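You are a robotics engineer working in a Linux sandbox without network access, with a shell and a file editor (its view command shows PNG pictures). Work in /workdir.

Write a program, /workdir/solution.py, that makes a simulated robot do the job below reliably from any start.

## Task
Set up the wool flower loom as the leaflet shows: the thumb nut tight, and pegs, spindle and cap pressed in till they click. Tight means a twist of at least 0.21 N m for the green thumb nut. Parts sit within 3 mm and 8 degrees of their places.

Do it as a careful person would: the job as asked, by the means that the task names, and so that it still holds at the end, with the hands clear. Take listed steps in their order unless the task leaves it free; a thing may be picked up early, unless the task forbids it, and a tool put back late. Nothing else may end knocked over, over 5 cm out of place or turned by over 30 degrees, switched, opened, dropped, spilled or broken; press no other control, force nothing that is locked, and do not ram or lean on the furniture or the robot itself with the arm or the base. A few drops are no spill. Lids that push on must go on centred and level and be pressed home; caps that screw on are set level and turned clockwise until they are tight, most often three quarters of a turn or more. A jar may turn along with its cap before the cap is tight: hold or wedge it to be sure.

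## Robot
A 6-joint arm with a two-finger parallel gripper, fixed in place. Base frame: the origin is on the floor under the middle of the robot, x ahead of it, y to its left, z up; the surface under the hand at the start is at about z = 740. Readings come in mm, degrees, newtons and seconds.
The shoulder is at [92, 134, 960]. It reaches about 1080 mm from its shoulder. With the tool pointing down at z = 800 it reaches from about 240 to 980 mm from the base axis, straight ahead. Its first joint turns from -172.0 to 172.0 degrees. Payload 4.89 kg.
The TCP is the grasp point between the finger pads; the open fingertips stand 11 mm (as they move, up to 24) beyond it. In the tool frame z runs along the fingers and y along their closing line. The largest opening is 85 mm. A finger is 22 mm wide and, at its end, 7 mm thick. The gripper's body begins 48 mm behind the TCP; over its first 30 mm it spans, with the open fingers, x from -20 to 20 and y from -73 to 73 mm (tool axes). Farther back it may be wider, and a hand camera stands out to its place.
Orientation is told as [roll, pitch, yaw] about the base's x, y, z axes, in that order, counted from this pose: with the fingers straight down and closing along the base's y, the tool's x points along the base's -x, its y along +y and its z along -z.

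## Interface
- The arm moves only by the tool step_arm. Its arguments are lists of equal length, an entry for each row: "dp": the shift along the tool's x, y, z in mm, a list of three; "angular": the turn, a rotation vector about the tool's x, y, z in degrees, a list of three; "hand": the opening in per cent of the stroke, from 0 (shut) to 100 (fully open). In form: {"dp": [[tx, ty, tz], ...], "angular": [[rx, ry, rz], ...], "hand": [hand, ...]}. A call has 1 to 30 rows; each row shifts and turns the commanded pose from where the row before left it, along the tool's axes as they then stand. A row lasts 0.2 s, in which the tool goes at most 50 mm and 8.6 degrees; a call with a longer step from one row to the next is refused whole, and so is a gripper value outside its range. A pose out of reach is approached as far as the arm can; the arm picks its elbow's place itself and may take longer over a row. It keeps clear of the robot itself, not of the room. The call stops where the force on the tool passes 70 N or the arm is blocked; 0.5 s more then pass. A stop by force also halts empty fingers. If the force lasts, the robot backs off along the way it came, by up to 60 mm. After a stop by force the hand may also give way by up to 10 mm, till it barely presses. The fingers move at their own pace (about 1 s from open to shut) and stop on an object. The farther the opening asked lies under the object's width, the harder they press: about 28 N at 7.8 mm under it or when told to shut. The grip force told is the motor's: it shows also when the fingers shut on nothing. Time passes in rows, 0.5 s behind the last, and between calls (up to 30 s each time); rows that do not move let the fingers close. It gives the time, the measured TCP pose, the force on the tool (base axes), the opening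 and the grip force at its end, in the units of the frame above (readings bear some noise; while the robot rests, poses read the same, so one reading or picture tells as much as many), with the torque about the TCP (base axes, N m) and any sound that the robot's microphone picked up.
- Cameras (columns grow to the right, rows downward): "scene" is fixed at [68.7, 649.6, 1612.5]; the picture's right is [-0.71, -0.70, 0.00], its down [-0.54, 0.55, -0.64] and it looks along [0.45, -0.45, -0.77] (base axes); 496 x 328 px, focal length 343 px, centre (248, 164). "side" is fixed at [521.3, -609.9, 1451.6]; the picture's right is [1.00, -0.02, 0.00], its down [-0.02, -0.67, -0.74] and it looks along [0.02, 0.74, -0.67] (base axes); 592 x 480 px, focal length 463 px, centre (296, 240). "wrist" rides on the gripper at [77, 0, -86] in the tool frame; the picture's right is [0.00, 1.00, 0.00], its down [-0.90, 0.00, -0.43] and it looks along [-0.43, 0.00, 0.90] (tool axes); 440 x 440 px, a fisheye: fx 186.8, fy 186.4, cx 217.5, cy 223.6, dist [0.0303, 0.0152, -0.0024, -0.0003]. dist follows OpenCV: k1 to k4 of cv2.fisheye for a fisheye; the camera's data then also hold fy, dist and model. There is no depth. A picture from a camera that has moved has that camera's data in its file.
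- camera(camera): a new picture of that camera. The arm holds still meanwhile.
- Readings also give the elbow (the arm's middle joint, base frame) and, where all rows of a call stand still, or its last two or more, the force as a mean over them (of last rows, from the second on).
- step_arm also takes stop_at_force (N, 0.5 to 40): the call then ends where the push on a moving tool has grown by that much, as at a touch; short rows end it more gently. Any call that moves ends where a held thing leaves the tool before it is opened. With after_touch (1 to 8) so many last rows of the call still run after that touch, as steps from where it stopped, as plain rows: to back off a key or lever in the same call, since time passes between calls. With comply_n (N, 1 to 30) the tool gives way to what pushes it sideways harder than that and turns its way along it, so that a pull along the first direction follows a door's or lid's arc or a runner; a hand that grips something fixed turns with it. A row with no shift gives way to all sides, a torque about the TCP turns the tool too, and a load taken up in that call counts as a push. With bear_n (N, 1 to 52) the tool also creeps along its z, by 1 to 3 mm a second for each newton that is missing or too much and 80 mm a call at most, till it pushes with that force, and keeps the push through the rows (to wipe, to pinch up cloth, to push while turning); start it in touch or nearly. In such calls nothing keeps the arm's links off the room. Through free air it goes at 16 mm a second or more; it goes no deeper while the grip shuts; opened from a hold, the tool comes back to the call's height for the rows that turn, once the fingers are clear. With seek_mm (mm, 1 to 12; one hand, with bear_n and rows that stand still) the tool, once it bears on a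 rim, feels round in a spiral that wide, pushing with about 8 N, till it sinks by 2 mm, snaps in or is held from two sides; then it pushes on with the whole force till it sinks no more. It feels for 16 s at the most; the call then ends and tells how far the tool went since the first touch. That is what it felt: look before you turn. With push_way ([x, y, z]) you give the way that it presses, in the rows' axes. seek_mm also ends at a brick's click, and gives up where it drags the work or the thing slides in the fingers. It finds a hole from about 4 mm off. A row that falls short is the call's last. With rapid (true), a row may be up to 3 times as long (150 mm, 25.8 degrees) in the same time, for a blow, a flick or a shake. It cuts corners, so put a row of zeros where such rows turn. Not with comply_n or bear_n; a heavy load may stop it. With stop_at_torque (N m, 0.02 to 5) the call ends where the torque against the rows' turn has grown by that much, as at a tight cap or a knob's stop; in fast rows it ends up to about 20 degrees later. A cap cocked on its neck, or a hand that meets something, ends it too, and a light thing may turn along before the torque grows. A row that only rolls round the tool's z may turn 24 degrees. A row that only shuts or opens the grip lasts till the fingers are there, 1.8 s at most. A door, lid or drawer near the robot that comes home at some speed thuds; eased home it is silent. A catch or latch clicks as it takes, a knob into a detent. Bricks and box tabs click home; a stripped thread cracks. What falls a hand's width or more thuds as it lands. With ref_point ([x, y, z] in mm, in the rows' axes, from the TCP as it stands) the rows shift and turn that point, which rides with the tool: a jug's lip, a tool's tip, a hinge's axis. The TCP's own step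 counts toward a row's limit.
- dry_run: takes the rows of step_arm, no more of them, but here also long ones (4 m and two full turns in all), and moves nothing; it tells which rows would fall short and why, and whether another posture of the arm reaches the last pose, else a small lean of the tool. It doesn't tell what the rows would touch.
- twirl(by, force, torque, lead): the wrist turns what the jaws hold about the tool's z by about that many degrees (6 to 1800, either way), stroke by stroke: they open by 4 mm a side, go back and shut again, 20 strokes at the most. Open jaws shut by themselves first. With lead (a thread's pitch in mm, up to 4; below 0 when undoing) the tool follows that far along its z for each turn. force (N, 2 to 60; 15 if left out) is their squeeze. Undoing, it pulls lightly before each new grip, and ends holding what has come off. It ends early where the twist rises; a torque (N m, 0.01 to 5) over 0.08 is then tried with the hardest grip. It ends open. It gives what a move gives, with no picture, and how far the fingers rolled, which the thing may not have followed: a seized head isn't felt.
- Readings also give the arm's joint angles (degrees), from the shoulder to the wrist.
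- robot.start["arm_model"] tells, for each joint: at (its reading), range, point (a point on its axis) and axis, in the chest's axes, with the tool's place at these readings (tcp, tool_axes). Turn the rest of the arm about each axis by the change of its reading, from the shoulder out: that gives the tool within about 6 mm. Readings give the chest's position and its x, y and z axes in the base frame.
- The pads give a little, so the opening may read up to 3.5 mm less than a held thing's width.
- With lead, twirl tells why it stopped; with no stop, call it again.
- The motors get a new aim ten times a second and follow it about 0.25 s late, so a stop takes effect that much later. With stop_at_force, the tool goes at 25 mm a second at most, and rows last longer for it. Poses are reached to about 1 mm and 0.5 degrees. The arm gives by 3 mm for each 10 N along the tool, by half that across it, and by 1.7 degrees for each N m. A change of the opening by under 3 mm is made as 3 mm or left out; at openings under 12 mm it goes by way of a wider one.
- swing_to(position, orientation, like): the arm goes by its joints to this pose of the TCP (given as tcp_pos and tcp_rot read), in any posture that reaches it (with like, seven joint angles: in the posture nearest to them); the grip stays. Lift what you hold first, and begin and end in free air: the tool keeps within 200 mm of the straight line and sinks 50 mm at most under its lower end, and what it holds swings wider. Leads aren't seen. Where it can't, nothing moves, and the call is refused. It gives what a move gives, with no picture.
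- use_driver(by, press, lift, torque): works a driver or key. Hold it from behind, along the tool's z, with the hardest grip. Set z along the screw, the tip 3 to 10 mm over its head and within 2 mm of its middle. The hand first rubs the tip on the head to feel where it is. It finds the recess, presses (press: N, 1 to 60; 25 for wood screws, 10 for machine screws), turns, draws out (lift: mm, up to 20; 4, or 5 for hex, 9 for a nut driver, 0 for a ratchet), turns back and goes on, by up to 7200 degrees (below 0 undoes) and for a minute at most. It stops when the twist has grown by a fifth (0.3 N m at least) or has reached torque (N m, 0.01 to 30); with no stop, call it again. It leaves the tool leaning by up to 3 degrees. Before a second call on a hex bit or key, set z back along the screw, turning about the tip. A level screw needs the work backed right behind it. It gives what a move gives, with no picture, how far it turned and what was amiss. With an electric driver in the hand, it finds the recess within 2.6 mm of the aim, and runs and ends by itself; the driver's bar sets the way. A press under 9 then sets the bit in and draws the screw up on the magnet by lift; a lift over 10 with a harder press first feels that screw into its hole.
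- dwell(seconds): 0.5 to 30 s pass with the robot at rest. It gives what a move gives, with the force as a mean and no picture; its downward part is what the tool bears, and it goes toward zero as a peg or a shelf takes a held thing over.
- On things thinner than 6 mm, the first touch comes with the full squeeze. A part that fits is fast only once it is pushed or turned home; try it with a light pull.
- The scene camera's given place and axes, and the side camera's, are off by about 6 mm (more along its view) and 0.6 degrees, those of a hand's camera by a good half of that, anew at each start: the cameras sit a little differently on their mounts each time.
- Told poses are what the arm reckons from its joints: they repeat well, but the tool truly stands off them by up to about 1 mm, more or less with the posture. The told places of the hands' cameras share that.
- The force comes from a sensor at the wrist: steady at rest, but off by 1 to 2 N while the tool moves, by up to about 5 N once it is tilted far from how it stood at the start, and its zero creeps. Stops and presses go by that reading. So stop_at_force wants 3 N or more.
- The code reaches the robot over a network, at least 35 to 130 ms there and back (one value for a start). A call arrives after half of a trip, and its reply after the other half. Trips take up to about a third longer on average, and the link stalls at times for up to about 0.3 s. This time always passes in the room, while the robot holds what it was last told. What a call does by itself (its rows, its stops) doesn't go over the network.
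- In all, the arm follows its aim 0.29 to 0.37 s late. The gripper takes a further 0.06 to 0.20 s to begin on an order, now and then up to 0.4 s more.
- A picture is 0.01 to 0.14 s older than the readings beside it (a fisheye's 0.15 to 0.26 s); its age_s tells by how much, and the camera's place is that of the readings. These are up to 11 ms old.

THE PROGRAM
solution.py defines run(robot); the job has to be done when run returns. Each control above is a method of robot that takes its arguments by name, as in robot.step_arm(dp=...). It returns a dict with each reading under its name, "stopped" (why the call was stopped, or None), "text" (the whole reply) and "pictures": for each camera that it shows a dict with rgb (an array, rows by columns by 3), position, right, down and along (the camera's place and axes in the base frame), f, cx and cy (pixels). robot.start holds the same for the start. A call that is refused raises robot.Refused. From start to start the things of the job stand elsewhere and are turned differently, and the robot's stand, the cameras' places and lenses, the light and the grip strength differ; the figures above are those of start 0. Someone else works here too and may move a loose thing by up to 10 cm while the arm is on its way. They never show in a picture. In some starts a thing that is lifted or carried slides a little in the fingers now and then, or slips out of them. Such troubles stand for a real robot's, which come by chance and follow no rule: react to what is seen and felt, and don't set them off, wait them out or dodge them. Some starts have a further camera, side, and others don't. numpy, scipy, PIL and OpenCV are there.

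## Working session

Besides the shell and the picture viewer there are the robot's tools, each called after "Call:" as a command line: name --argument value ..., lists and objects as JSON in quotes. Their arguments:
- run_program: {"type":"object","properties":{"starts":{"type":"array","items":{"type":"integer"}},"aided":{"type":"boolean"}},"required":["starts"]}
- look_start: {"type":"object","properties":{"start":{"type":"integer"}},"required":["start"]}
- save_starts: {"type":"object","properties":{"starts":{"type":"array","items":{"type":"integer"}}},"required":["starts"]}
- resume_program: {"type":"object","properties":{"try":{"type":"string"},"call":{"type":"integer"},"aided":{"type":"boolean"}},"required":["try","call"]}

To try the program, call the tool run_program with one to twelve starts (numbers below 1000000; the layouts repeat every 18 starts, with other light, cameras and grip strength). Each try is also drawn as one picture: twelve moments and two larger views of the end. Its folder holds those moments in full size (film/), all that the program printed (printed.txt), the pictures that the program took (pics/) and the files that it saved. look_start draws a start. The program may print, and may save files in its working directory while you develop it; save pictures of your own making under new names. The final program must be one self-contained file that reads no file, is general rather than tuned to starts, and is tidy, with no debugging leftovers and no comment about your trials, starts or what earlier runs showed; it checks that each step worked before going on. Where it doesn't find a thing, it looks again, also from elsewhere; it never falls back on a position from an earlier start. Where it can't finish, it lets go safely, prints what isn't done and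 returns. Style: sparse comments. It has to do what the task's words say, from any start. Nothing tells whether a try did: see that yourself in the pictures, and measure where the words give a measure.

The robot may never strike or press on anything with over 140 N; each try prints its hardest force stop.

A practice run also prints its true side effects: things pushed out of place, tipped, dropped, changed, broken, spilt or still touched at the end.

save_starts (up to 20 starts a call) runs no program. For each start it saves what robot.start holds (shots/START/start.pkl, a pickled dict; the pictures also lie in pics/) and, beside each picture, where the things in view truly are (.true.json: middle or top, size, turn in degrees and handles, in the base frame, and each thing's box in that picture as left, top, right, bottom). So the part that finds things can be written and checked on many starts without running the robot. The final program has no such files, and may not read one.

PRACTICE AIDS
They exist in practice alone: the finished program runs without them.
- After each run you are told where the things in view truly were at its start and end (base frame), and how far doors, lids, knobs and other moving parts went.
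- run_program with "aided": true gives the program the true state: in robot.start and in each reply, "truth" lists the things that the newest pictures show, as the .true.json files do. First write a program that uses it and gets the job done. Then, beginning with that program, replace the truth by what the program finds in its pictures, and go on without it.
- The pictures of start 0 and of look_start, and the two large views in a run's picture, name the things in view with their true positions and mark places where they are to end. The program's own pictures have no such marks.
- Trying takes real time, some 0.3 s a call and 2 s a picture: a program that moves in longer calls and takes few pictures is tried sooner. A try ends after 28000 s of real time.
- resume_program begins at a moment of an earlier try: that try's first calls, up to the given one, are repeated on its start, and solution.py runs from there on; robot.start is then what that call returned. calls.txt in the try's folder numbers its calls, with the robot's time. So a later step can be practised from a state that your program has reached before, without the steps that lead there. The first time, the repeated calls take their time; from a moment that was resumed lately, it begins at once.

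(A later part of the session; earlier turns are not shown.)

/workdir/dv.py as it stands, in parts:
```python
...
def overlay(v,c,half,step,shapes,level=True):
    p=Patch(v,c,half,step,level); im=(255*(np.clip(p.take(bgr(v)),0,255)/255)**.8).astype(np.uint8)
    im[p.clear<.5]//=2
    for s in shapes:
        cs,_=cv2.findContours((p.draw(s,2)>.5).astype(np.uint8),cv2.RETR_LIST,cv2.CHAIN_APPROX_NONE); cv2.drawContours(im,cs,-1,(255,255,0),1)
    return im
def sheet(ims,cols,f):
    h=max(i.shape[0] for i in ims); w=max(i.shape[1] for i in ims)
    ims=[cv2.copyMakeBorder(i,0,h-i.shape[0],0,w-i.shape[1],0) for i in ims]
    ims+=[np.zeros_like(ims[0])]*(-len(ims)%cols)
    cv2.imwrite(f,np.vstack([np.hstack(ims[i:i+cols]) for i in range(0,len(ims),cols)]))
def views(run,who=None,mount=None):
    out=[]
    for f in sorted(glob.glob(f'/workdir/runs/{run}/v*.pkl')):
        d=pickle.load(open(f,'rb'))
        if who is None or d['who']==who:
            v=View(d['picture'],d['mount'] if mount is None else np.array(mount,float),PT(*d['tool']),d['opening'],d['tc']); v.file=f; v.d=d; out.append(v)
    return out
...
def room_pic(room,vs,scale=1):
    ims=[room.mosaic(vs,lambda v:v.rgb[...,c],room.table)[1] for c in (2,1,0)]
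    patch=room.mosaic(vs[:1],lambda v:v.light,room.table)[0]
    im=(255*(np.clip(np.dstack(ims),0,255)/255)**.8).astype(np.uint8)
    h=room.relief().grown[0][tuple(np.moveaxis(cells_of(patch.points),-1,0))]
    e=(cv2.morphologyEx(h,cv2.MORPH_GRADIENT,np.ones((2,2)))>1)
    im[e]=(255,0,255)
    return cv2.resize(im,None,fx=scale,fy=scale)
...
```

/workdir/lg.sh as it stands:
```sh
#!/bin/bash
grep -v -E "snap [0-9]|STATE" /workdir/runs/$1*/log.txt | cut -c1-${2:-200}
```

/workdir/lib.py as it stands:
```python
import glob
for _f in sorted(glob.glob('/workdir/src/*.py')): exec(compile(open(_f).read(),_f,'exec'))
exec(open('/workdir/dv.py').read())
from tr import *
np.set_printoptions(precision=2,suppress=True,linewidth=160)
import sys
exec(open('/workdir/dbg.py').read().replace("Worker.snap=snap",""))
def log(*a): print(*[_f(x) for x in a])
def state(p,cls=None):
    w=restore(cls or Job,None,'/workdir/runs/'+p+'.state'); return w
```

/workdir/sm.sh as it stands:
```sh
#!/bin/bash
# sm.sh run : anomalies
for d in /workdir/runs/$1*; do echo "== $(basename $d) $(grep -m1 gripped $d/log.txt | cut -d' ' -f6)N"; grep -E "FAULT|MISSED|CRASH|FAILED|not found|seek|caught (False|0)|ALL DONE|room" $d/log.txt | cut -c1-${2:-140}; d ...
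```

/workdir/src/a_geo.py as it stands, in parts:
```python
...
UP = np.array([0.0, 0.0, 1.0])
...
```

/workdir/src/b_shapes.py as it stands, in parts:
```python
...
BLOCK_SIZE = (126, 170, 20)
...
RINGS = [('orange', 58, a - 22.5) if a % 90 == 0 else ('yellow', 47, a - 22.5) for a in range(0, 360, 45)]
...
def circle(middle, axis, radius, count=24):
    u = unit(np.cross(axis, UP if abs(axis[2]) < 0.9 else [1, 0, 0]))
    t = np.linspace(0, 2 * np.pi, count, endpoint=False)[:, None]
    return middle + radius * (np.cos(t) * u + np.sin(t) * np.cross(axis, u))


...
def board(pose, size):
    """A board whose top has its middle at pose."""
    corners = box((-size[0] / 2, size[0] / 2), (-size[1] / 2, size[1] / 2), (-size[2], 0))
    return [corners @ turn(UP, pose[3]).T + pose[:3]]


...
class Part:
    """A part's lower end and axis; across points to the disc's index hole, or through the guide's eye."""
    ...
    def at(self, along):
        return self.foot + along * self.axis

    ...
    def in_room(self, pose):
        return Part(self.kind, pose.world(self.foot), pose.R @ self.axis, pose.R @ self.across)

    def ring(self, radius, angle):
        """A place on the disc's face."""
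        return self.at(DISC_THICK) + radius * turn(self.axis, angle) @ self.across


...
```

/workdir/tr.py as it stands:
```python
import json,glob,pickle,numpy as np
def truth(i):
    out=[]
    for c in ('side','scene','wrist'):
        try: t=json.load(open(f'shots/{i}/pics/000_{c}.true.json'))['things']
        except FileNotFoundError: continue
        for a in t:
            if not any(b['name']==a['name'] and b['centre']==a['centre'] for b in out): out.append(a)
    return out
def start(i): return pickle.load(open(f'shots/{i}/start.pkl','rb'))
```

Call:
run_program --starts '[22,5,6,7,8,9,10,11]'

```text
start 22: the program ran to its end; ended at 1265 s after 494 calls; force stops 0; side effects: none; picture: runs/024_start22/film.png
truly, at the start (base frame, mm): white petal disc middle [614.0, 579.0, 755.0], turned 3.0 degrees; orange wool bobbin middle [840.0, 542.0, 770.0], turned -59.0 degrees; blue yarn guide middle [737.0, -10.0, 782.0], turned -90.0 degrees; green thumb nut middle [845.0, 459.0, 748.0], turned -49.0 degrees; orange loom peg middle [641.0, 143.0, 747.0], turned 180.0 degrees; orange loom peg middle [580.0, 132.0, 747.0], turned -148.0 degrees; orange loom peg middle [620.0, -111.0, 747.0], turned 139.0 degrees; orange loom peg middle [801.0, 223.0, 747.0], turned 9.0 degrees; yellow loom peg middle [784.0, -97.0, 747.0], turned 140.0 degrees; yellow loom peg middle [585.0, 46.0, 747.0], turned 179.0 degrees; yellow loom peg middle [581.0, 327.0, 747.0], turned 69.0 degrees; yellow loom peg middle [810.0, 57.0, 747.0], turned -103.0 degrees; wooden spindle middle [557.0, 222.0, 750.0], turned -101.0 degrees; red spindle cap middle [701.0, -226.0, 750.0], turned -38.0 degrees; peg block middle [695.0, 32.0, 750.0], turned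 -90.0 degrees
truly, at the end (base frame, mm): white petal disc middle [705.0, 355.0, 777.0], turned -90.0 degrees; orange wool bobbin middle [730.0, 195.0, 797.0], turned -77.0 degrees; blue yarn guide middle [660.0, 245.0, 782.0], turned -90.0 degrees; green thumb nut middle [705.0, 355.0, 800.0], turned -99.0 degrees; orange loom peg middle [763.0, 355.0, 793.0], turned -43.0 degrees; orange loom peg middle [705.0, 413.0, 793.0], turned 91.0 degrees; orange loom peg middle [647.0, 355.0, 793.0], turned 147.0 degrees; orange loom peg middle [705.0, 297.0, 793.0], turned -77.0 degrees; yellow loom peg middle [672.0, 388.0, 785.0], turned 102.0 degrees; yellow loom peg middle [672.0, 322.0, 785.0], turned -110.0 degrees; yellow loom peg middle [738.0, 322.0, 785.0], turned -58.0 degrees; yellow loom peg middle [738.0, 388.0, 785.0], turned 121.0 degrees; wooden spindle middle [730.0, 195.0, 794.0], turned -67.0 degrees; red spindle cap middle [730.0, 195.0, 839.0], turned -5.0 degrees; peg block middle [695.0, 32.0, 750.0], turned -90.0 degrees; leaflet middle [1019.0, 229.0, 873.0], turned -78.0 degrees

start 5: the program ran to its end; ended at 622 s after 226 calls; force stops 0; side effects: none; picture: runs/024_start5/film.png
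truly, at the start (base frame, mm): white petal disc middle [802.0, 575.0, 755.0], turned 59.0 degrees; orange wool bobbin middle [506.0, 691.0, 770.0], turned 73.0 degrees; blue yarn guide middle [687.0, -60.0, 782.0], turned -90.0 degrees; green thumb nut middle [489.0, 415.0, 748.0], turned 140.0 degrees; orange loom peg middle [749.0, 276.0, 747.0], turned 92.0 degrees; orange loom peg middle [567.0, -114.0, 747.0], turned -16.0 degrees; orange loom peg middle [773.0, 138.0, 747.0], turned 112.0 degrees; orange loom peg middle [697.0, -117.0, 747.0], turned -72.0 degrees; yellow loom peg middle [558.0, -71.0, 747.0], turned 153.0 degrees; yellow loom peg middle [582.0, -238.0, 747.0], turned 172.0 degrees; yellow loom peg middle [770.0, 15.0, 747.0], turned -51.0 degrees; wooden spindle middle [538.0, 134.0, 750.0], turned 118.0 degrees; red spindle cap middle [684.0, -166.0, 750.0], turned -167.0 degrees; peg block middle [645.0, -18.0, 750.0], turned -90.0 degrees
truly, at the end (base frame, mm): white petal disc middle [655.0, 305.0, 777.0], turned -89.0 degrees; orange wool bobbin middle [506.0, 691.0, 770.0], turned 73.0 degrees; blue yarn guide middle [689.0, -58.0, 782.0], turned -90.0 degrees; green thumb nut middle [655.0, 305.0, 800.0], turned 100.0 degrees; orange loom peg middle [749.0, 276.0, 747.0], turned 92.0 degrees; orange loom peg middle [564.0, -67.0, 747.0], turned 5.0 degrees; orange loom peg middle [773.0, 138.0, 747.0], turned 112.0 degrees; orange loom peg middle [686.0, -165.0, 747.0], turned 11.0 degrees; yellow loom peg middle [577.0, -32.0, 747.0], turned -5.0 degrees; yellow loom peg middle [582.0, -238.0, 747.0], turned 172.0 degrees; yellow loom peg middle [689.0, 272.0, 785.0], turned -72.0 degrees; wooden spindle middle [538.0,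 134.0, 750.0], turned 118.0 degrees; red spindle cap middle [665.0, -174.0, 750.0], turned -148.0 degrees; peg block middle [646.0, -17.0, 750.0], turned -90.0 degrees
5 a yellow peg there is no room for the fingers at the yellow

start 6: the program ran to its end; ended at 134 s after 73 calls; force stops 0; side effects: none; picture: runs/024_start6/film.png
truly, at the start (base frame, mm): white petal disc middle [578.0, 511.0, 755.0], turned 147.0 degrees; orange wool bobbin middle [841.0, 582.0, 770.0], turned -45.0 degrees; blue yarn guide middle [687.0, -60.0, 782.0], turned -90.0 degrees; green thumb nut middle [866.0, 653.0, 748.0], turned 150.0 degrees; orange loom peg middle [780.0, 279.0, 747.0], turned -130.0 degrees; orange loom peg middle [719.0, -26.0, 747.0], turned -102.0 degrees; orange loom peg middle [633.0, -223.0, 747.0], turned -135.0 degrees; orange loom peg middle [647.0, -124.0, 747.0], turned 55.0 degrees; yellow loom peg middle [567.0, 188.0, 747.0], turned 14.0 degrees; yellow loom peg middle [558.0, 135.0, 747.0], turned -137.0 degrees; yellow loom peg middle [742.0, -136.0, 747.0], turned -33.0 degrees; yellow loom peg middle [543.0, -11.0, 747.0], turned -98.0 degrees; wooden spindle middle [801.0, 111.0, 750.0], turned -96.0 degrees; red spindle cap middle [770.0, -62.0, 750.0], turned -72.0 degrees; peg block middle [645.0, -18.0, 750.0], turned -90.0 degrees
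truly, at the end (base frame, mm): white petal disc middle [655.0, 305.0, 777.0], turned -90.0 degrees; orange wool bobbin middle [841.0, 582.0, 770.0], turned -45.0 degrees; blue yarn guide middle [687.0, -60.0, 782.0], turned -90.0 degrees; green thumb nut middle [866.0, 653.0, 748.0], turned 150.0 degrees; orange loom peg middle [780.0, 279.0, 747.0], turned -130.0 degrees; orange loom peg middle [719.0, -26.0, 747.0], turned -102.0 degrees; orange loom peg middle [633.0, -223.0, 747.0], turned -135.0 degrees; orange loom peg middle [647.0, -124.0, 747.0], turned 55.0 degrees; yellow loom peg middle [567.0, 188.0, 747.0], turned 14.0 degrees; yellow loom peg middle [558.0, 135.0, 747.0], turned -137.0 degrees; yellow loom peg middle [543.0, -11.0, 747.0], turned -98.0 degrees; wooden spindle middle [801.0, 111.0, 750.0], turned -96.0 degrees; red spindle cap middle [770.0, -62.0, 750.0], turned -72.0 degrees; leaflet middle [980.0, 269.0, 873.0], turned -86.0 degrees
2 the nut there is no room for the fingers at the nut

start 7: the program ran to its end; ended at 1139 s after 483 calls; force stops 0; side effects: none; picture: runs/024_start7/film.png
truly, at the start (base frame, mm): white petal disc middle [705.0, 631.0, 755.0], turned 157.0 degrees; orange wool bobbin middle [465.0, 809.0, 770.0], turned 31.0 degrees; blue yarn guide middle [586.0, 1.0, 782.0], turned -121.0 degrees; green thumb nut middle [397.0, 614.0, 748.0], turned -165.0 degrees; orange loom peg middle [544.0, 291.0, 747.0], turned 85.0 degrees; orange loom peg middle [533.0, 378.0, 747.0], turned 89.0 degrees; orange loom peg middle [798.0, 123.0, 747.0], turned 122.0 degrees; orange loom peg middle [788.0, 16.0, 747.0], turned -84.0 degrees; yellow loom peg middle [759.0, -9.0, 747.0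], turned 57.0 degrees; yellow loom peg middle [698.0, 193.0, 747.0], turned 61.0 degrees; yellow loom peg middle [546.0, 352.0, 747.0], turned 168.0 degrees; yellow loom peg middle [558.0, -118.0, 747.0], turned -116.0 degrees; wooden spindle middle [774.0, 427.0, 750.0], turned -108.0 degrees; red spindle cap middle [825.0, -122.0, 750.0], turned 120.0 degrees; peg block middle [571.0, 59.0, 750.0], turned -121.0 degrees
truly, at the end (base frame, mm): white petal disc middle [655.0, 405.0, 777.0], turned -90.0 degrees; orange wool bobbin middle [679.0, 245.0, 797.0], turned -9.0 degrees; blue yarn guide middle [610.0, 295.0, 782.0], turned -90.0 degrees; green thumb nut middle [655.0, 405.0, 800.0], turned 149.0 degrees; orange loom peg middle [655.0, 347.0, 793.0], turned -63.0 degrees; orange loom peg middle [597.0, 405.0, 793.0], turned 167.0 degrees; orange loom peg middle [713.0, 405.0, 793.0], turned -28.0 degrees; orange loom peg middle [656.0, 463.0, 793.0], turned 94.0 degrees; yellow loom peg middle [622.0, 439.0, 785.0], turned 22.0 degrees; yellow loom peg middle [688.0, 372.0, 785.0], turned -21.0 degrees; yellow loom peg middle [689.0, 438.0, 785.0], turned -23.0 degrees; yellow loom peg middle [622.0, 372.0, 785.0], turned -100.0 degrees; wooden spindle middle [680.0, 245.0, 794.0], turned 1.0 degrees; red spindle cap middle [680.0, 245.0, 839.0], turned 128.0 degrees; peg block middle [571.0, 59.0, 750.0], turned -121.0 degrees; leaflet middle [965.0, 393.0, 873.0], turned -83.0 degrees

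start 8: the program ran to its end; ended at 1214 s after 505 calls; force stops 0; side effects: none; picture: runs/024_start8/film.png
truly, at the start (base frame, mm): white petal disc middle [470.0, 353.0, 755.0], turned 64.0 degrees; orange wool bobbin middle [654.0, 373.0, 770.0], turned 58.0 degrees; blue yarn guide middle [712.0, -131.0, 782.0], turned -86.0 degrees; green thumb nut middle [739.0, 435.0, 748.0], turned 142.0 degrees; orange loom peg middle [785.0, -98.0, 747.0], turned -14.0 degrees; orange loom peg middle [540.0, -33.0, 747.0], turned -42.0 degrees; orange loom peg middle [536.0, -241.0, 747.0], turned 139.0 degrees; orange loom peg middle [756.0, 153.0, 747.0], turned 153.0 degrees; yellow loom peg middle [582.0, -226.0, 747.0], turned -67.0 degrees; yellow loom peg middle [525.0, -140.0, 747.0], turned -54.0 degrees; yellow loom peg middle [533.0, 167.0, 747.0], turned -168.0 degrees; yellow loom peg middle [805.0, -29.0, 747.0], turned -1.0 degrees; wooden spindle middle [784.0, 67.0, 750.0], turned -87.0 degrees; red spindle cap middle [672.0, -330.0, 750.0], turned -105.0 degrees
truly, at the end (base frame, mm): white petal disc middle [655.0, 255.0, 777.0], turned -90.0 degrees; orange wool bobbin middle [680.0, 96.0, 797.0], turned 21.0 degrees; blue yarn guide middle [610.0, 145.0, 782.0], turned -90.0 degrees; green thumb nut middle [655.0, 255.0, 800.0], turned 121.0 degrees; orange loom peg middle [713.0, 255.0, 793.0], turned -73.0 degrees; orange loom peg middle [597.0, 255.0, 793.0], turned 52.0 degrees; orange loom peg middle [655.0, 197.0, 793.0], turned -84.0 degrees; orange loom peg middle [655.0, 313.0, 793.0], turned 55.0 degrees; yellow loom peg middle [621.0, 288.0, 785.0], turned 106.0 degrees; yellow loom peg middle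 [622.0, 222.0, 785.0], turned -111.0 degrees; yellow loom peg middle [688.0, 222.0, 785.0], turned -30.0 degrees; yellow loom peg middle [688.0, 289.0, 785.0], turned 94.0 degrees; wooden spindle middle [680.0, 95.0, 794.0], turned 39.0 degrees; red spindle cap middle [680.0, 95.0, 839.0], turned -72.0 degrees; peg block middle [667.0, -92.0, 750.0], turned -86.0 degrees; leaflet middle [968.0, 228.0, 873.0], turned -97.0 degrees

start 9: the program ran to its end; ended at 85 s after 43 calls; force stops 0; side effects: none; picture: runs/024_start9/film.png
truly, at the start (base frame, mm): white petal disc middle [481.0, 584.0, 755.0], turned 146.0 degrees; orange wool bobbin middle [682.0, 696.0, 770.0], turned -145.0 degrees; blue yarn guide middle [637.0, -10.0, 782.0], turned -90.0 degrees; green thumb nut middle [590.0, 781.0, 748.0], turned -165.0 degrees; orange loom peg middle [599.0, -122.0, 747.0], turned -150.0 degrees; orange loom peg middle [466.0, 224.0, 747.0], turned 66.0 degrees; orange loom peg middle [483.0, 100.0, 747.0], turned -21.0 degrees; orange loom peg middle [514.0, 169.0, 747.0], turned 4.0 degrees; yellow loom peg middle [721.0, 8.0, 747.0], turned -100.0 degrees; yellow loom peg middle [696.0, -69.0, 747.0], turned -28.0 degrees; yellow loom peg middle [679.0, 40.0, 747.0], turned -10.0 degrees; yellow loom peg middle [675.0, -126.0, 747.0], turned -140.0 degrees; wooden spindle middle [461.0, -54.0, 750.0], turned -78.0 degrees; red spindle cap middle [515.0, -129.0, 750.0], turned -167.0 degrees; peg block middle [595.0, 32.0, 750.0], turned -90.0 degrees
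truly, at the end (base frame, mm): white petal disc middle [481.0, 584.0, 755.0], turned 146.0 degrees; orange wool bobbin middle [682.0, 696.0, 770.0], turned -145.0 degrees; blue yarn guide middle [637.0, -10.0, 782.0], turned -90.0 degrees; green thumb nut middle [590.0, 781.0, 748.0], turned -165.0 degrees; orange loom peg middle [599.0, -122.0, 747.0], turned -150.0 degrees; orange loom peg middle [466.0, 224.0, 747.0], turned 66.0 degrees; orange loom peg middle [483.0, 100.0, 747.0], turned -21.0 degrees; orange loom peg middle [514.0, 169.0, 747.0], turned 4.0 degrees; yellow loom peg middle [721.0, 8.0, 747.0], turned -100.0 degrees; yellow loom peg middle [696.0, -69.0, 747.0], turned -28.0 degrees; yellow loom peg middle [679.0, 40.0, 747.0], turned -10.0 degrees; yellow loom peg middle [675.0, -126.0, 747.0], turned -140.0 degrees; wooden spindle middle [461.0, -54.0, 750.0], turned -78.0 degrees; red spindle cap middle [515.0, -129.0, 750.0], turned -167.0 degrees; leaflet middle [896.0, 313.0, 873.0], turned -100.0 degrees
1 the disc no place to look from

start 10: the program ran to its end; ended at 170 s after 89 calls; force stops 0; side effects: none; picture: runs/024_start10/film.png
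truly, at the start (base frame, mm): white petal disc middle [869.0, 472.0, 755.0], turned 160.0 degrees; orange wool bobbin middle [677.0, 468.0, 770.0], turned -134.0 degrees; blue yarn guide middle [779.0, -74.0, 782.0], turned -88.0 degrees; green thumb nut middle [787.0, 735.0, 748.0], turned 137.0 degrees; orange loom peg middle [661.0, -159.0, 747.0], turned -25.0 degrees; orange loom peg middle [608.0, 197.0, 747.0], turned -154.0 degrees; orange loom peg middle [729.0, 62.0, 747.0], turned -100.0 degrees; orange loom peg middle [825.0, 40.0, 747.0], turned 33.0 degrees; yellow loom peg middle [660.0, 4.0, 747.0], turned 144.0 degrees; yellow loom peg middle [642.0, 255.0, 747.0], turned 89.0 degrees; yellow loom peg middle [788.0, -197.0, 747.0], turned -166.0 degrees; yellow loom peg middle [857.0, -53.0, 747.0], turned 99.0 degrees; wooden spindle middle [566.0, 97.0, 750.0], turned -81.0 degrees; red spindle cap middle [750.0, -174.0, 750.0], turned 1.0 degrees; peg block middle [735.0, -33.0, 750.0], turned -88.0 degrees
truly, at the end (base frame, mm): white petal disc middle [755.0, 305.0, 777.0], turned -90.0 degrees; orange wool bobbin middle [677.0, 468.0, 770.0], turned -134.0 degrees; blue yarn guide middle [779.0, -74.0, 782.0], turned -88.0 degrees; green thumb nut middle [787.0, 735.0, 748.0], turned 137.0 degrees; orange loom peg middle [661.0, -159.0, 747.0], turned -25.0 degrees; orange loom peg middle [608.0, 197.0, 747.0], turned -154.0 degrees; orange loom peg middle [729.0, 62.0, 747.0], turned -100.0 degrees; orange loom peg middle [825.0, 40.0, 747.0], turned 33.0 degrees; yellow loom peg middle [660.0, 4.0, 747.0], turned 144.0 degrees; yellow loom peg middle [642.0, 255.0, 747.0], turned 89.0 degrees; yellow loom peg middle [788.0, -197.0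, 747.0], turned -166.0 degrees; yellow loom peg middle [857.0, -53.0, 747.0], turned 99.0 degrees; wooden spindle middle [566.0, 97.0, 750.0], turned -81.0 degrees; red spindle cap middle [750.0, -174.0, 750.0], turned 1.0 degrees
2 the nut there is no room for the fingers at the nut

start 11: the program ran to its end; ended at 1293 s after 543 calls; force stops 0; side effects: none; picture: runs/024_start11/film.png
truly, at the start (base frame, mm): white petal disc middle [480.0, 514.0, 755.0], turned -29.0 degrees; orange wool bobbin middle [737.0, 763.0, 770.0], turned 80.0 degrees; blue yarn guide middle [687.0, 40.0, 782.0], turned -90.0 degrees; green thumb nut middle [590.0, 670.0, 748.0], turned 121.0 degrees; orange loom peg middle [604.0, 181.0, 747.0], turned -21.0 degrees; orange loom peg middle [669.0, 186.0, 747.0], turned 97.0 degrees; orange loom peg middle [759.0, 223.0, 747.0], turned 2.0 degrees; orange loom peg middle [578.0, -125.0, 747.0], turned 127.0 degrees; yellow loom peg middle [756.0, 113.0, 747.0], turned -52.0 degrees; yellow loom peg middle [664.0, -86.0, 747.0], turned 148.0 degrees; yellow loom peg middle [698.0, -16.0, 747.0], turned -73.0 degrees; yellow loom peg middle [515.0, 334.0, 747.0], turned -96.0 degrees; wooden spindle middle [754.0, 358.0, 750.0], turned -170.0 degrees; red spindle cap middle [833.0, -66.0, 750.0], turned -104.0 degrees; peg block middle [645.0, 82.0, 750.0], turned -90.0 degrees
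truly, at the end (base frame, mm): white petal disc middle [655.0, 405.0, 777.0], turned -90.0 degrees; orange wool bobbin middle [679.0, 245.0, 797.0], turned 47.0 degrees; blue yarn guide middle [610.0, 295.0, 782.0], turned -90.0 degrees; green thumb nut middle [655.0, 405.0, 800.0], turned 80.0 degrees; orange loom peg middle [655.0, 347.0, 793.0], turned -128.0 degrees; orange loom peg middle [655.0, 463.0, 793.0], turned 4.0 degrees; orange loom peg middle [713.0, 405.0, 793.0], turned -52.0 degrees; orange loom peg middle [597.0, 405.0, 793.0], turned 164.0 degrees; yellow loom peg middle [622.0, 372.0, 785.0], turned -132.0 degrees; yellow loom peg middle [689.0, 438.0, 785.0], turned 103.0 degrees; yellow loom peg middle [689.0, 372.0, 785.0], turned -43.0 degrees; yellow loom peg middle [622.0, 438.0, 785.0], turned 106.0 degrees; wooden spindle middle [680.0, 245.0, 794.0], turned 1.0 degrees; red spindle cap middle [680.0, 245.0, 839.0], turned -100.0 degrees; peg block middle [645.0, 82.0, 750.0], turned -90.0 degrees; leaflet middle [955.0, 325.0, 873.0], turned -77.0 degrees
```

```bash
cd /workdir; ./sm.sh 024
```

```text
== 024_start10 22.8N
[42] FAULT the disc has slid in the fingers
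[70] FAULT there is no room for the fingers at the nut
[74] FAULT there is no room for the fingers at the nut
[78] FAULT there is no room for the fingers at the nut
[82] FAULT there is no room for the fingers at the nut
[86] FAULT there is no room for the fingers at the nut
[88] FAILED there is no room for the fingers at the nut
== 024_start11 41.9N
[53] not found nut -1.0 [588.75, 673.66, 739.1] 22
[248] sweep room ([713.48, 186.52, 764.99], -90.1, 0.0) ([558.48, 186.72, 764.99], -90.1, 0.0) 4
[254] swept room [107.32, -0.72, 0.31] [0.3, 0.6, 0.5]
[258] sweep room ([684.71, 186.84, 764.99], -90.1, 0.0) ([559.71, 187.01, 764.99], -90.1, 0.0) 4
[263] swept room [86.49, -0.61, 0.01] [1.1, -0.6, 0.0]
[354] sweep room ([667.82, 189.3, 764.99], -90.1, 0.0) ([562.82, 189.44, 764.99], -90.1, 0.0) 4
[360] swept room [-0.52, 0.36, -0.19] [1.6, 0.3, -0.1]
[492] seek [3.45, 1.23, 66.51] [-2.4, -0.4, -71.2]  
[543] ALL DONE cpu 35.9
== 024_start22 40.5N
[275] sweep room ([688.76, 140.15, 765.59], -90.0, 0.0) ([613.76, 140.14, 765.59], -90.0, 0.0) 4
[281] swept room [1.54, -0.54, 0.21] [-0.9, -0.5, 0.6]
[494] ALL DONE cpu 31.48
== 024_start5 39.6N
[136] sweep room ([724.96, 47.29, 766.0], 0.1, 0.0) ([725.12, -127.71, 766.0], 0.1, 0.0) 1
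[143] swept room [-0.62, -0.69, -0.1] [-0.2, 0.3, 0.4]
[192] not found yellow -1.0 [715.64, 10.27, 740.1] 22
[192] not found yellow 0.0 [715.64, 10.27, 740.1] 110
[194] sweep room ([567.38, -140.4, 766.0], -165.0, 0.0) ([542.79, -48.64, 766.0], -165.0, 0.0) 7
[201] swept room [-0.19, 0.94, -0.4] [-0.8, -0.5, 0.8]
[205] not found yellow -0.87 [534.33, -18.24, 740.1] 22
[207] FAULT there is no room for the fingers at the yellow
[211] FAULT there is no room for the fingers at the yellow
[215] FAULT there is no room for the fingers at the yellow
[219] FAULT there is no room for the fingers at the yellow
[223] FAULT there is no room for the fingers at the yellow
[225] FAILED there is no room for the fingers at the yellow
== 024_start6 27.9N
[54] FAULT there is no room for the fingers at the nut
[58] FAULT there is no room for the fingers at the nut
[62] FAULT there is no room for the fingers at the nut
[66] FAULT there is no room for the fingers at the nut
[70] FAULT there is no room for the fingers at the nut
[72] FAILED there is no room for the fingers at the nut
== 024_start7 42.6N
[209] caught False [-3.54, 0.54, 1.4] [-0.6, 1.6, -1.3]
[211] seek [-0.23, 0.28, 4.9] [-0.1, -0.8, -2.3] stopped in row 3: it sank and bears agai 
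[483] ALL DONE cpu 29.51
== 024_start8 22.4N
[505] ALL DONE cpu 31.22
== 024_start9 N
[32] FAULT no place to look from
[34] FAULT no place to look from
[36] FAULT no place to look from
[38] FAULT no place to look from
[40] FAULT no place to look from
[42] FAILED no place to look from
```

```bash
cd /workdir && cat > t1.py <<'E'
from lib import *
ims=[]
for r in ('024_start9','024_start6','024_start10','024_start5'):
    w=state(r+'/fail'); log(r,w.room.leaflet,w.room.base,w.room.block,*w.room.big.values())
    ims.append(room_pic(w.room,views(r,'survey')[:5],0.9))
sheet(ims,2,'v/a.png')
E
python3 t1.py; ./lg.sh 024_start10 170 | sed -n 4,16p
```

```text
024_start9 [800.0, 335.0, 740.1, -12.0] [604.6, 300.89, 762.1, 0.01] [590.12, 36.97, 760.1, -0.18] ('disc', [975.0, 192.5, 740.1], [0.0, 0.0, 1.0], 89.8) ('bobbin', [677.5, 700.0, 740.1], [0.0, 0.0, 1.0], 89.8) ('guide', [632.5, -5.0, 748.1], [0.0, 0.0, 1.0], 89.8)
024_start6 [887.5, 260.0, 740.0, 2.0] [654.31, 250.36, 762.0, -0.02] [643.43, -16.68, 760.0, -0.26] ('bobbin', [837.5, 580.0, 740.0], [0.0, 0.0, 1.0], 89.7) ('guide', [687.5, -60.0, 748.0], [0.0, 0.0, 1.0], 89.7)
024_start10 [960.0, 155.0, 740.8, -12.0] [755.42, 251.34, 762.8, 0.14] [733.41, -33.21, 760.8, 1.98] ('bobbin', [675.0, 467.5, 740.8], [0.0, 0.0, 1.0], 92.0) ('guide', [777.5, -75.0, 748.8], [0.0, 0.0, 1.0], 92.0)
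024_start5 [855.0, 240.0, 740.1, -2.0] [655.12, 249.43, 762.1, 0.05] [644.45, -23.18, 760.1, -0.24] ('bobbin', [510.0, 685.0, 740.1], [0.0, 0.0, 1.0], 89.8) ('guide', [687.5, -65.0, 748.1], [0.0, 0.0, 1.0], 89.8)
[30] ===== 1 the disc
[32] fetch ('disc', [869.61, 472.41, 740.8], [0.0, 0.0, 1.0], -177.7) (28.51, 16.0, 50)
[34] still [-0.42, 0.13, -0.23]
[38] gripped disc 34 33.5 22.8 [0.54, 0.58, 0.16]
[40] in hand ('disc', [869.12, 472.78, 762.0], [-0.001, 0.001, 1.0], -177.7) ('disc', [869.08, 472.67, 761.56], [0.0, 0.006, 1.0], -177.9)
[42] in hand ('disc', [755.06, 306.47, 822.68], [0.0, -0.003, 1.0], -67.5) None
[42] FAULT the disc has slid in the fingers
[50] fetch ('disc', [579.99, 359.76, 740.8], [0.0, -0.0, 1.0], -177.5) (31.81, 0.0, 50)
[52] still [-0.23, -0.2, -0.45]
[56] gripped disc 34 34.1 23.0 [-0.19, -0.26, -0.1]
[58] in hand ('disc', [580.15, 359.66, 763.3], [0.0, -0.0, 1.0], -177.5) ('disc', [579.65, 359.2, 762.56], [-0.001, 0.004, 1.0], -177.5)
[60] in hand ('disc', [755.32, 306.22, 823.36], [-0.005, -0.002, 1.0], -67.4) ('disc', [755.94, 306.45, 823.35], [-0.001, 0.004, 1.0], -67.5)
[63] push 5 [-0.2, 0.43, 46.55] 
```

View /workdir/v/a.png

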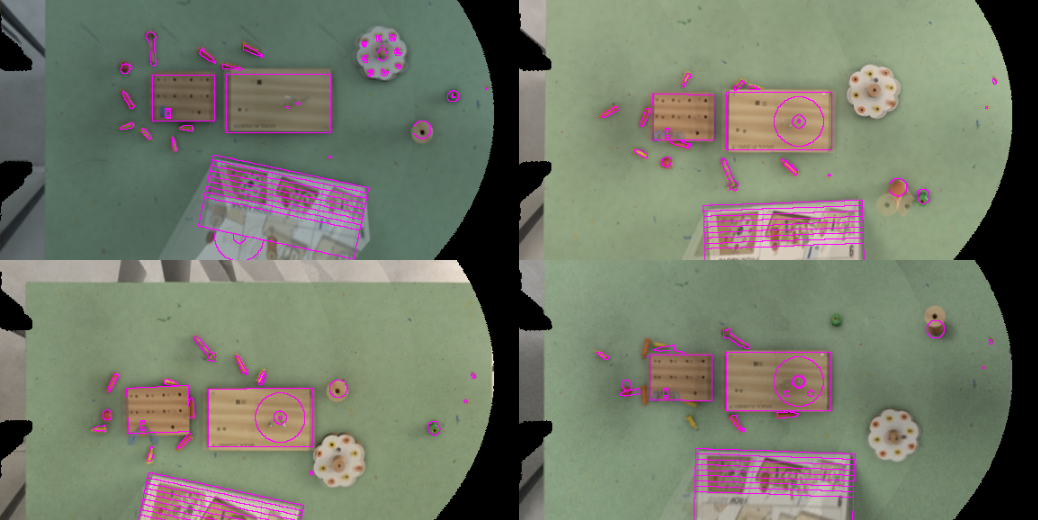

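```bash
cd /workdir && ./lg.sh 024_start5 130 | grep -E "=====|fetch|shift|found y|sweep|gripped" | sed -n 7,40p; cat > t1.py <<'E'
from lib import *
ims=[]
vs=views('024_start10','in_hand')[:2]
for v in vs:
    h=v.d['held']; p=Part(h['kind'],h['foot'],h['axis'],h['across']).in_room(v.tool)
    ims.append(overlay(v,p.at(14),85,0.5,[[circle(p.ring(r,a),UP,9)] for _,r,a in RINGS]))
vs=views('024_start5','look')
for v in vs:
    if v.d['call'] in (136,207): 
        c=[715,-10,747] if v.d['call']==136 else [577,-32,747]
        ims.append(overlay(v,np.array(c,float),85,0.5,[board(v.d['block'],BLOCK_SIZE)]))
sheet(ims,4,'v/a.png')
E
python3 t1.py
```

```text
[61] gripped nut 30 30.5 40.4 [0.29, -0.14, 0.34]
[88] ===== 3 a yellow peg
[90] found yellow 0.62 [769.61, 14.17, 211.92] 0.85 740.1
[90] fetch ('yellow', [786.94, 24.97, 745.17], [-0.846, -0.527, 0.083], -58.1) None
[90] shift (0.0, 0.0, 28.0, 16.0)
[99] gripped yellow 16.0 11.5 39.9 [0.17, 0.17, -0.32]
[107] found yellow 0.67 [779.64, 18.72, 151.49] 0.88 740.1
[107] fetch ('yellow', [797.6, 8.97, 745.17], [-0.876, 0.476, 0.083], -118.5) (-28.51, 35.24, 25)
[116] gripped yellow 12 11.5 39.8 [-0.57, -0.0, -0.38]
[134] ===== 4 a yellow peg
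[136] found yellow 0.72 [716.03, 8.22, 80.95] 0.92 740.1
[136] fetch ('yellow', [712.82, -11.95, 745.17], [0.157, 0.984, 0.083], 170.9) None
[136] shift None
[136] sweep room ([724.96, 47.29, 766.0], 0.1, 0.0) ([725.12, -127.71, 766.0], 0.1, 0.0) 1
[147] found yellow 0.7 [710.42, -155.92, 93.59] 0.93 740.1
[147] fetch ('yellow', [711.7, -176.31, 745.17], [-0.062, 0.995, 0.083], -176.4) None
[147] shift (-205.0, 15.0, 21.37, 18.37)
[155] gripped yellow 18.37 16.0 40.0 [0.24, -0.35, -0.56]
[162] found yellow 0.65 [758.18, -141.56, 82.43] 0.87 740.1
[162] fetch ('yellow', [755.48, -161.81, 745.17], [0.131, 0.988, 0.083], 172.4) (-97.57, 35.24, 21)
[171] gripped yellow 12 12.0 39.9 [0.11, -0.38, 0.22]
[190] ===== 5 a yellow peg
[192] not found yellow -1.0 [715.64, 10.27, 740.1] 22
[192] not found yellow 0.0 [715.64, 10.27, 740.1] 110
[194] found yellow 0.6 [558.15, -71.5, 264.82] 0.85 740.1
[194] fetch ('yellow', [559.99, -51.16, 745.17], [-0.09, -0.992, 0.083], -5.2) None
[194] shift None
[194] sweep room ([567.38, -140.4, 766.0], -165.0, 0.0) ([542.79, -48.64, 766.0], -165.0, 0.0) 7
[205] not found yellow -0.87 [534.33, -18.24, 740.1] 22
[205] found yellow 0.76 [576.92, -32.94, 264.43] 0.96 740.1
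[207] found yellow 0.7 [576.7, -33.23, 263.24] 0.91 740.1
[207] fetch ('yellow', [579.1, -12.94, 745.17], [-0.117, -0.99, 0.083], -6.8) None
[207] shift None
[211] found yellow 0.7 [576.64, -33.04, 263.67] 0.91 740.1
```

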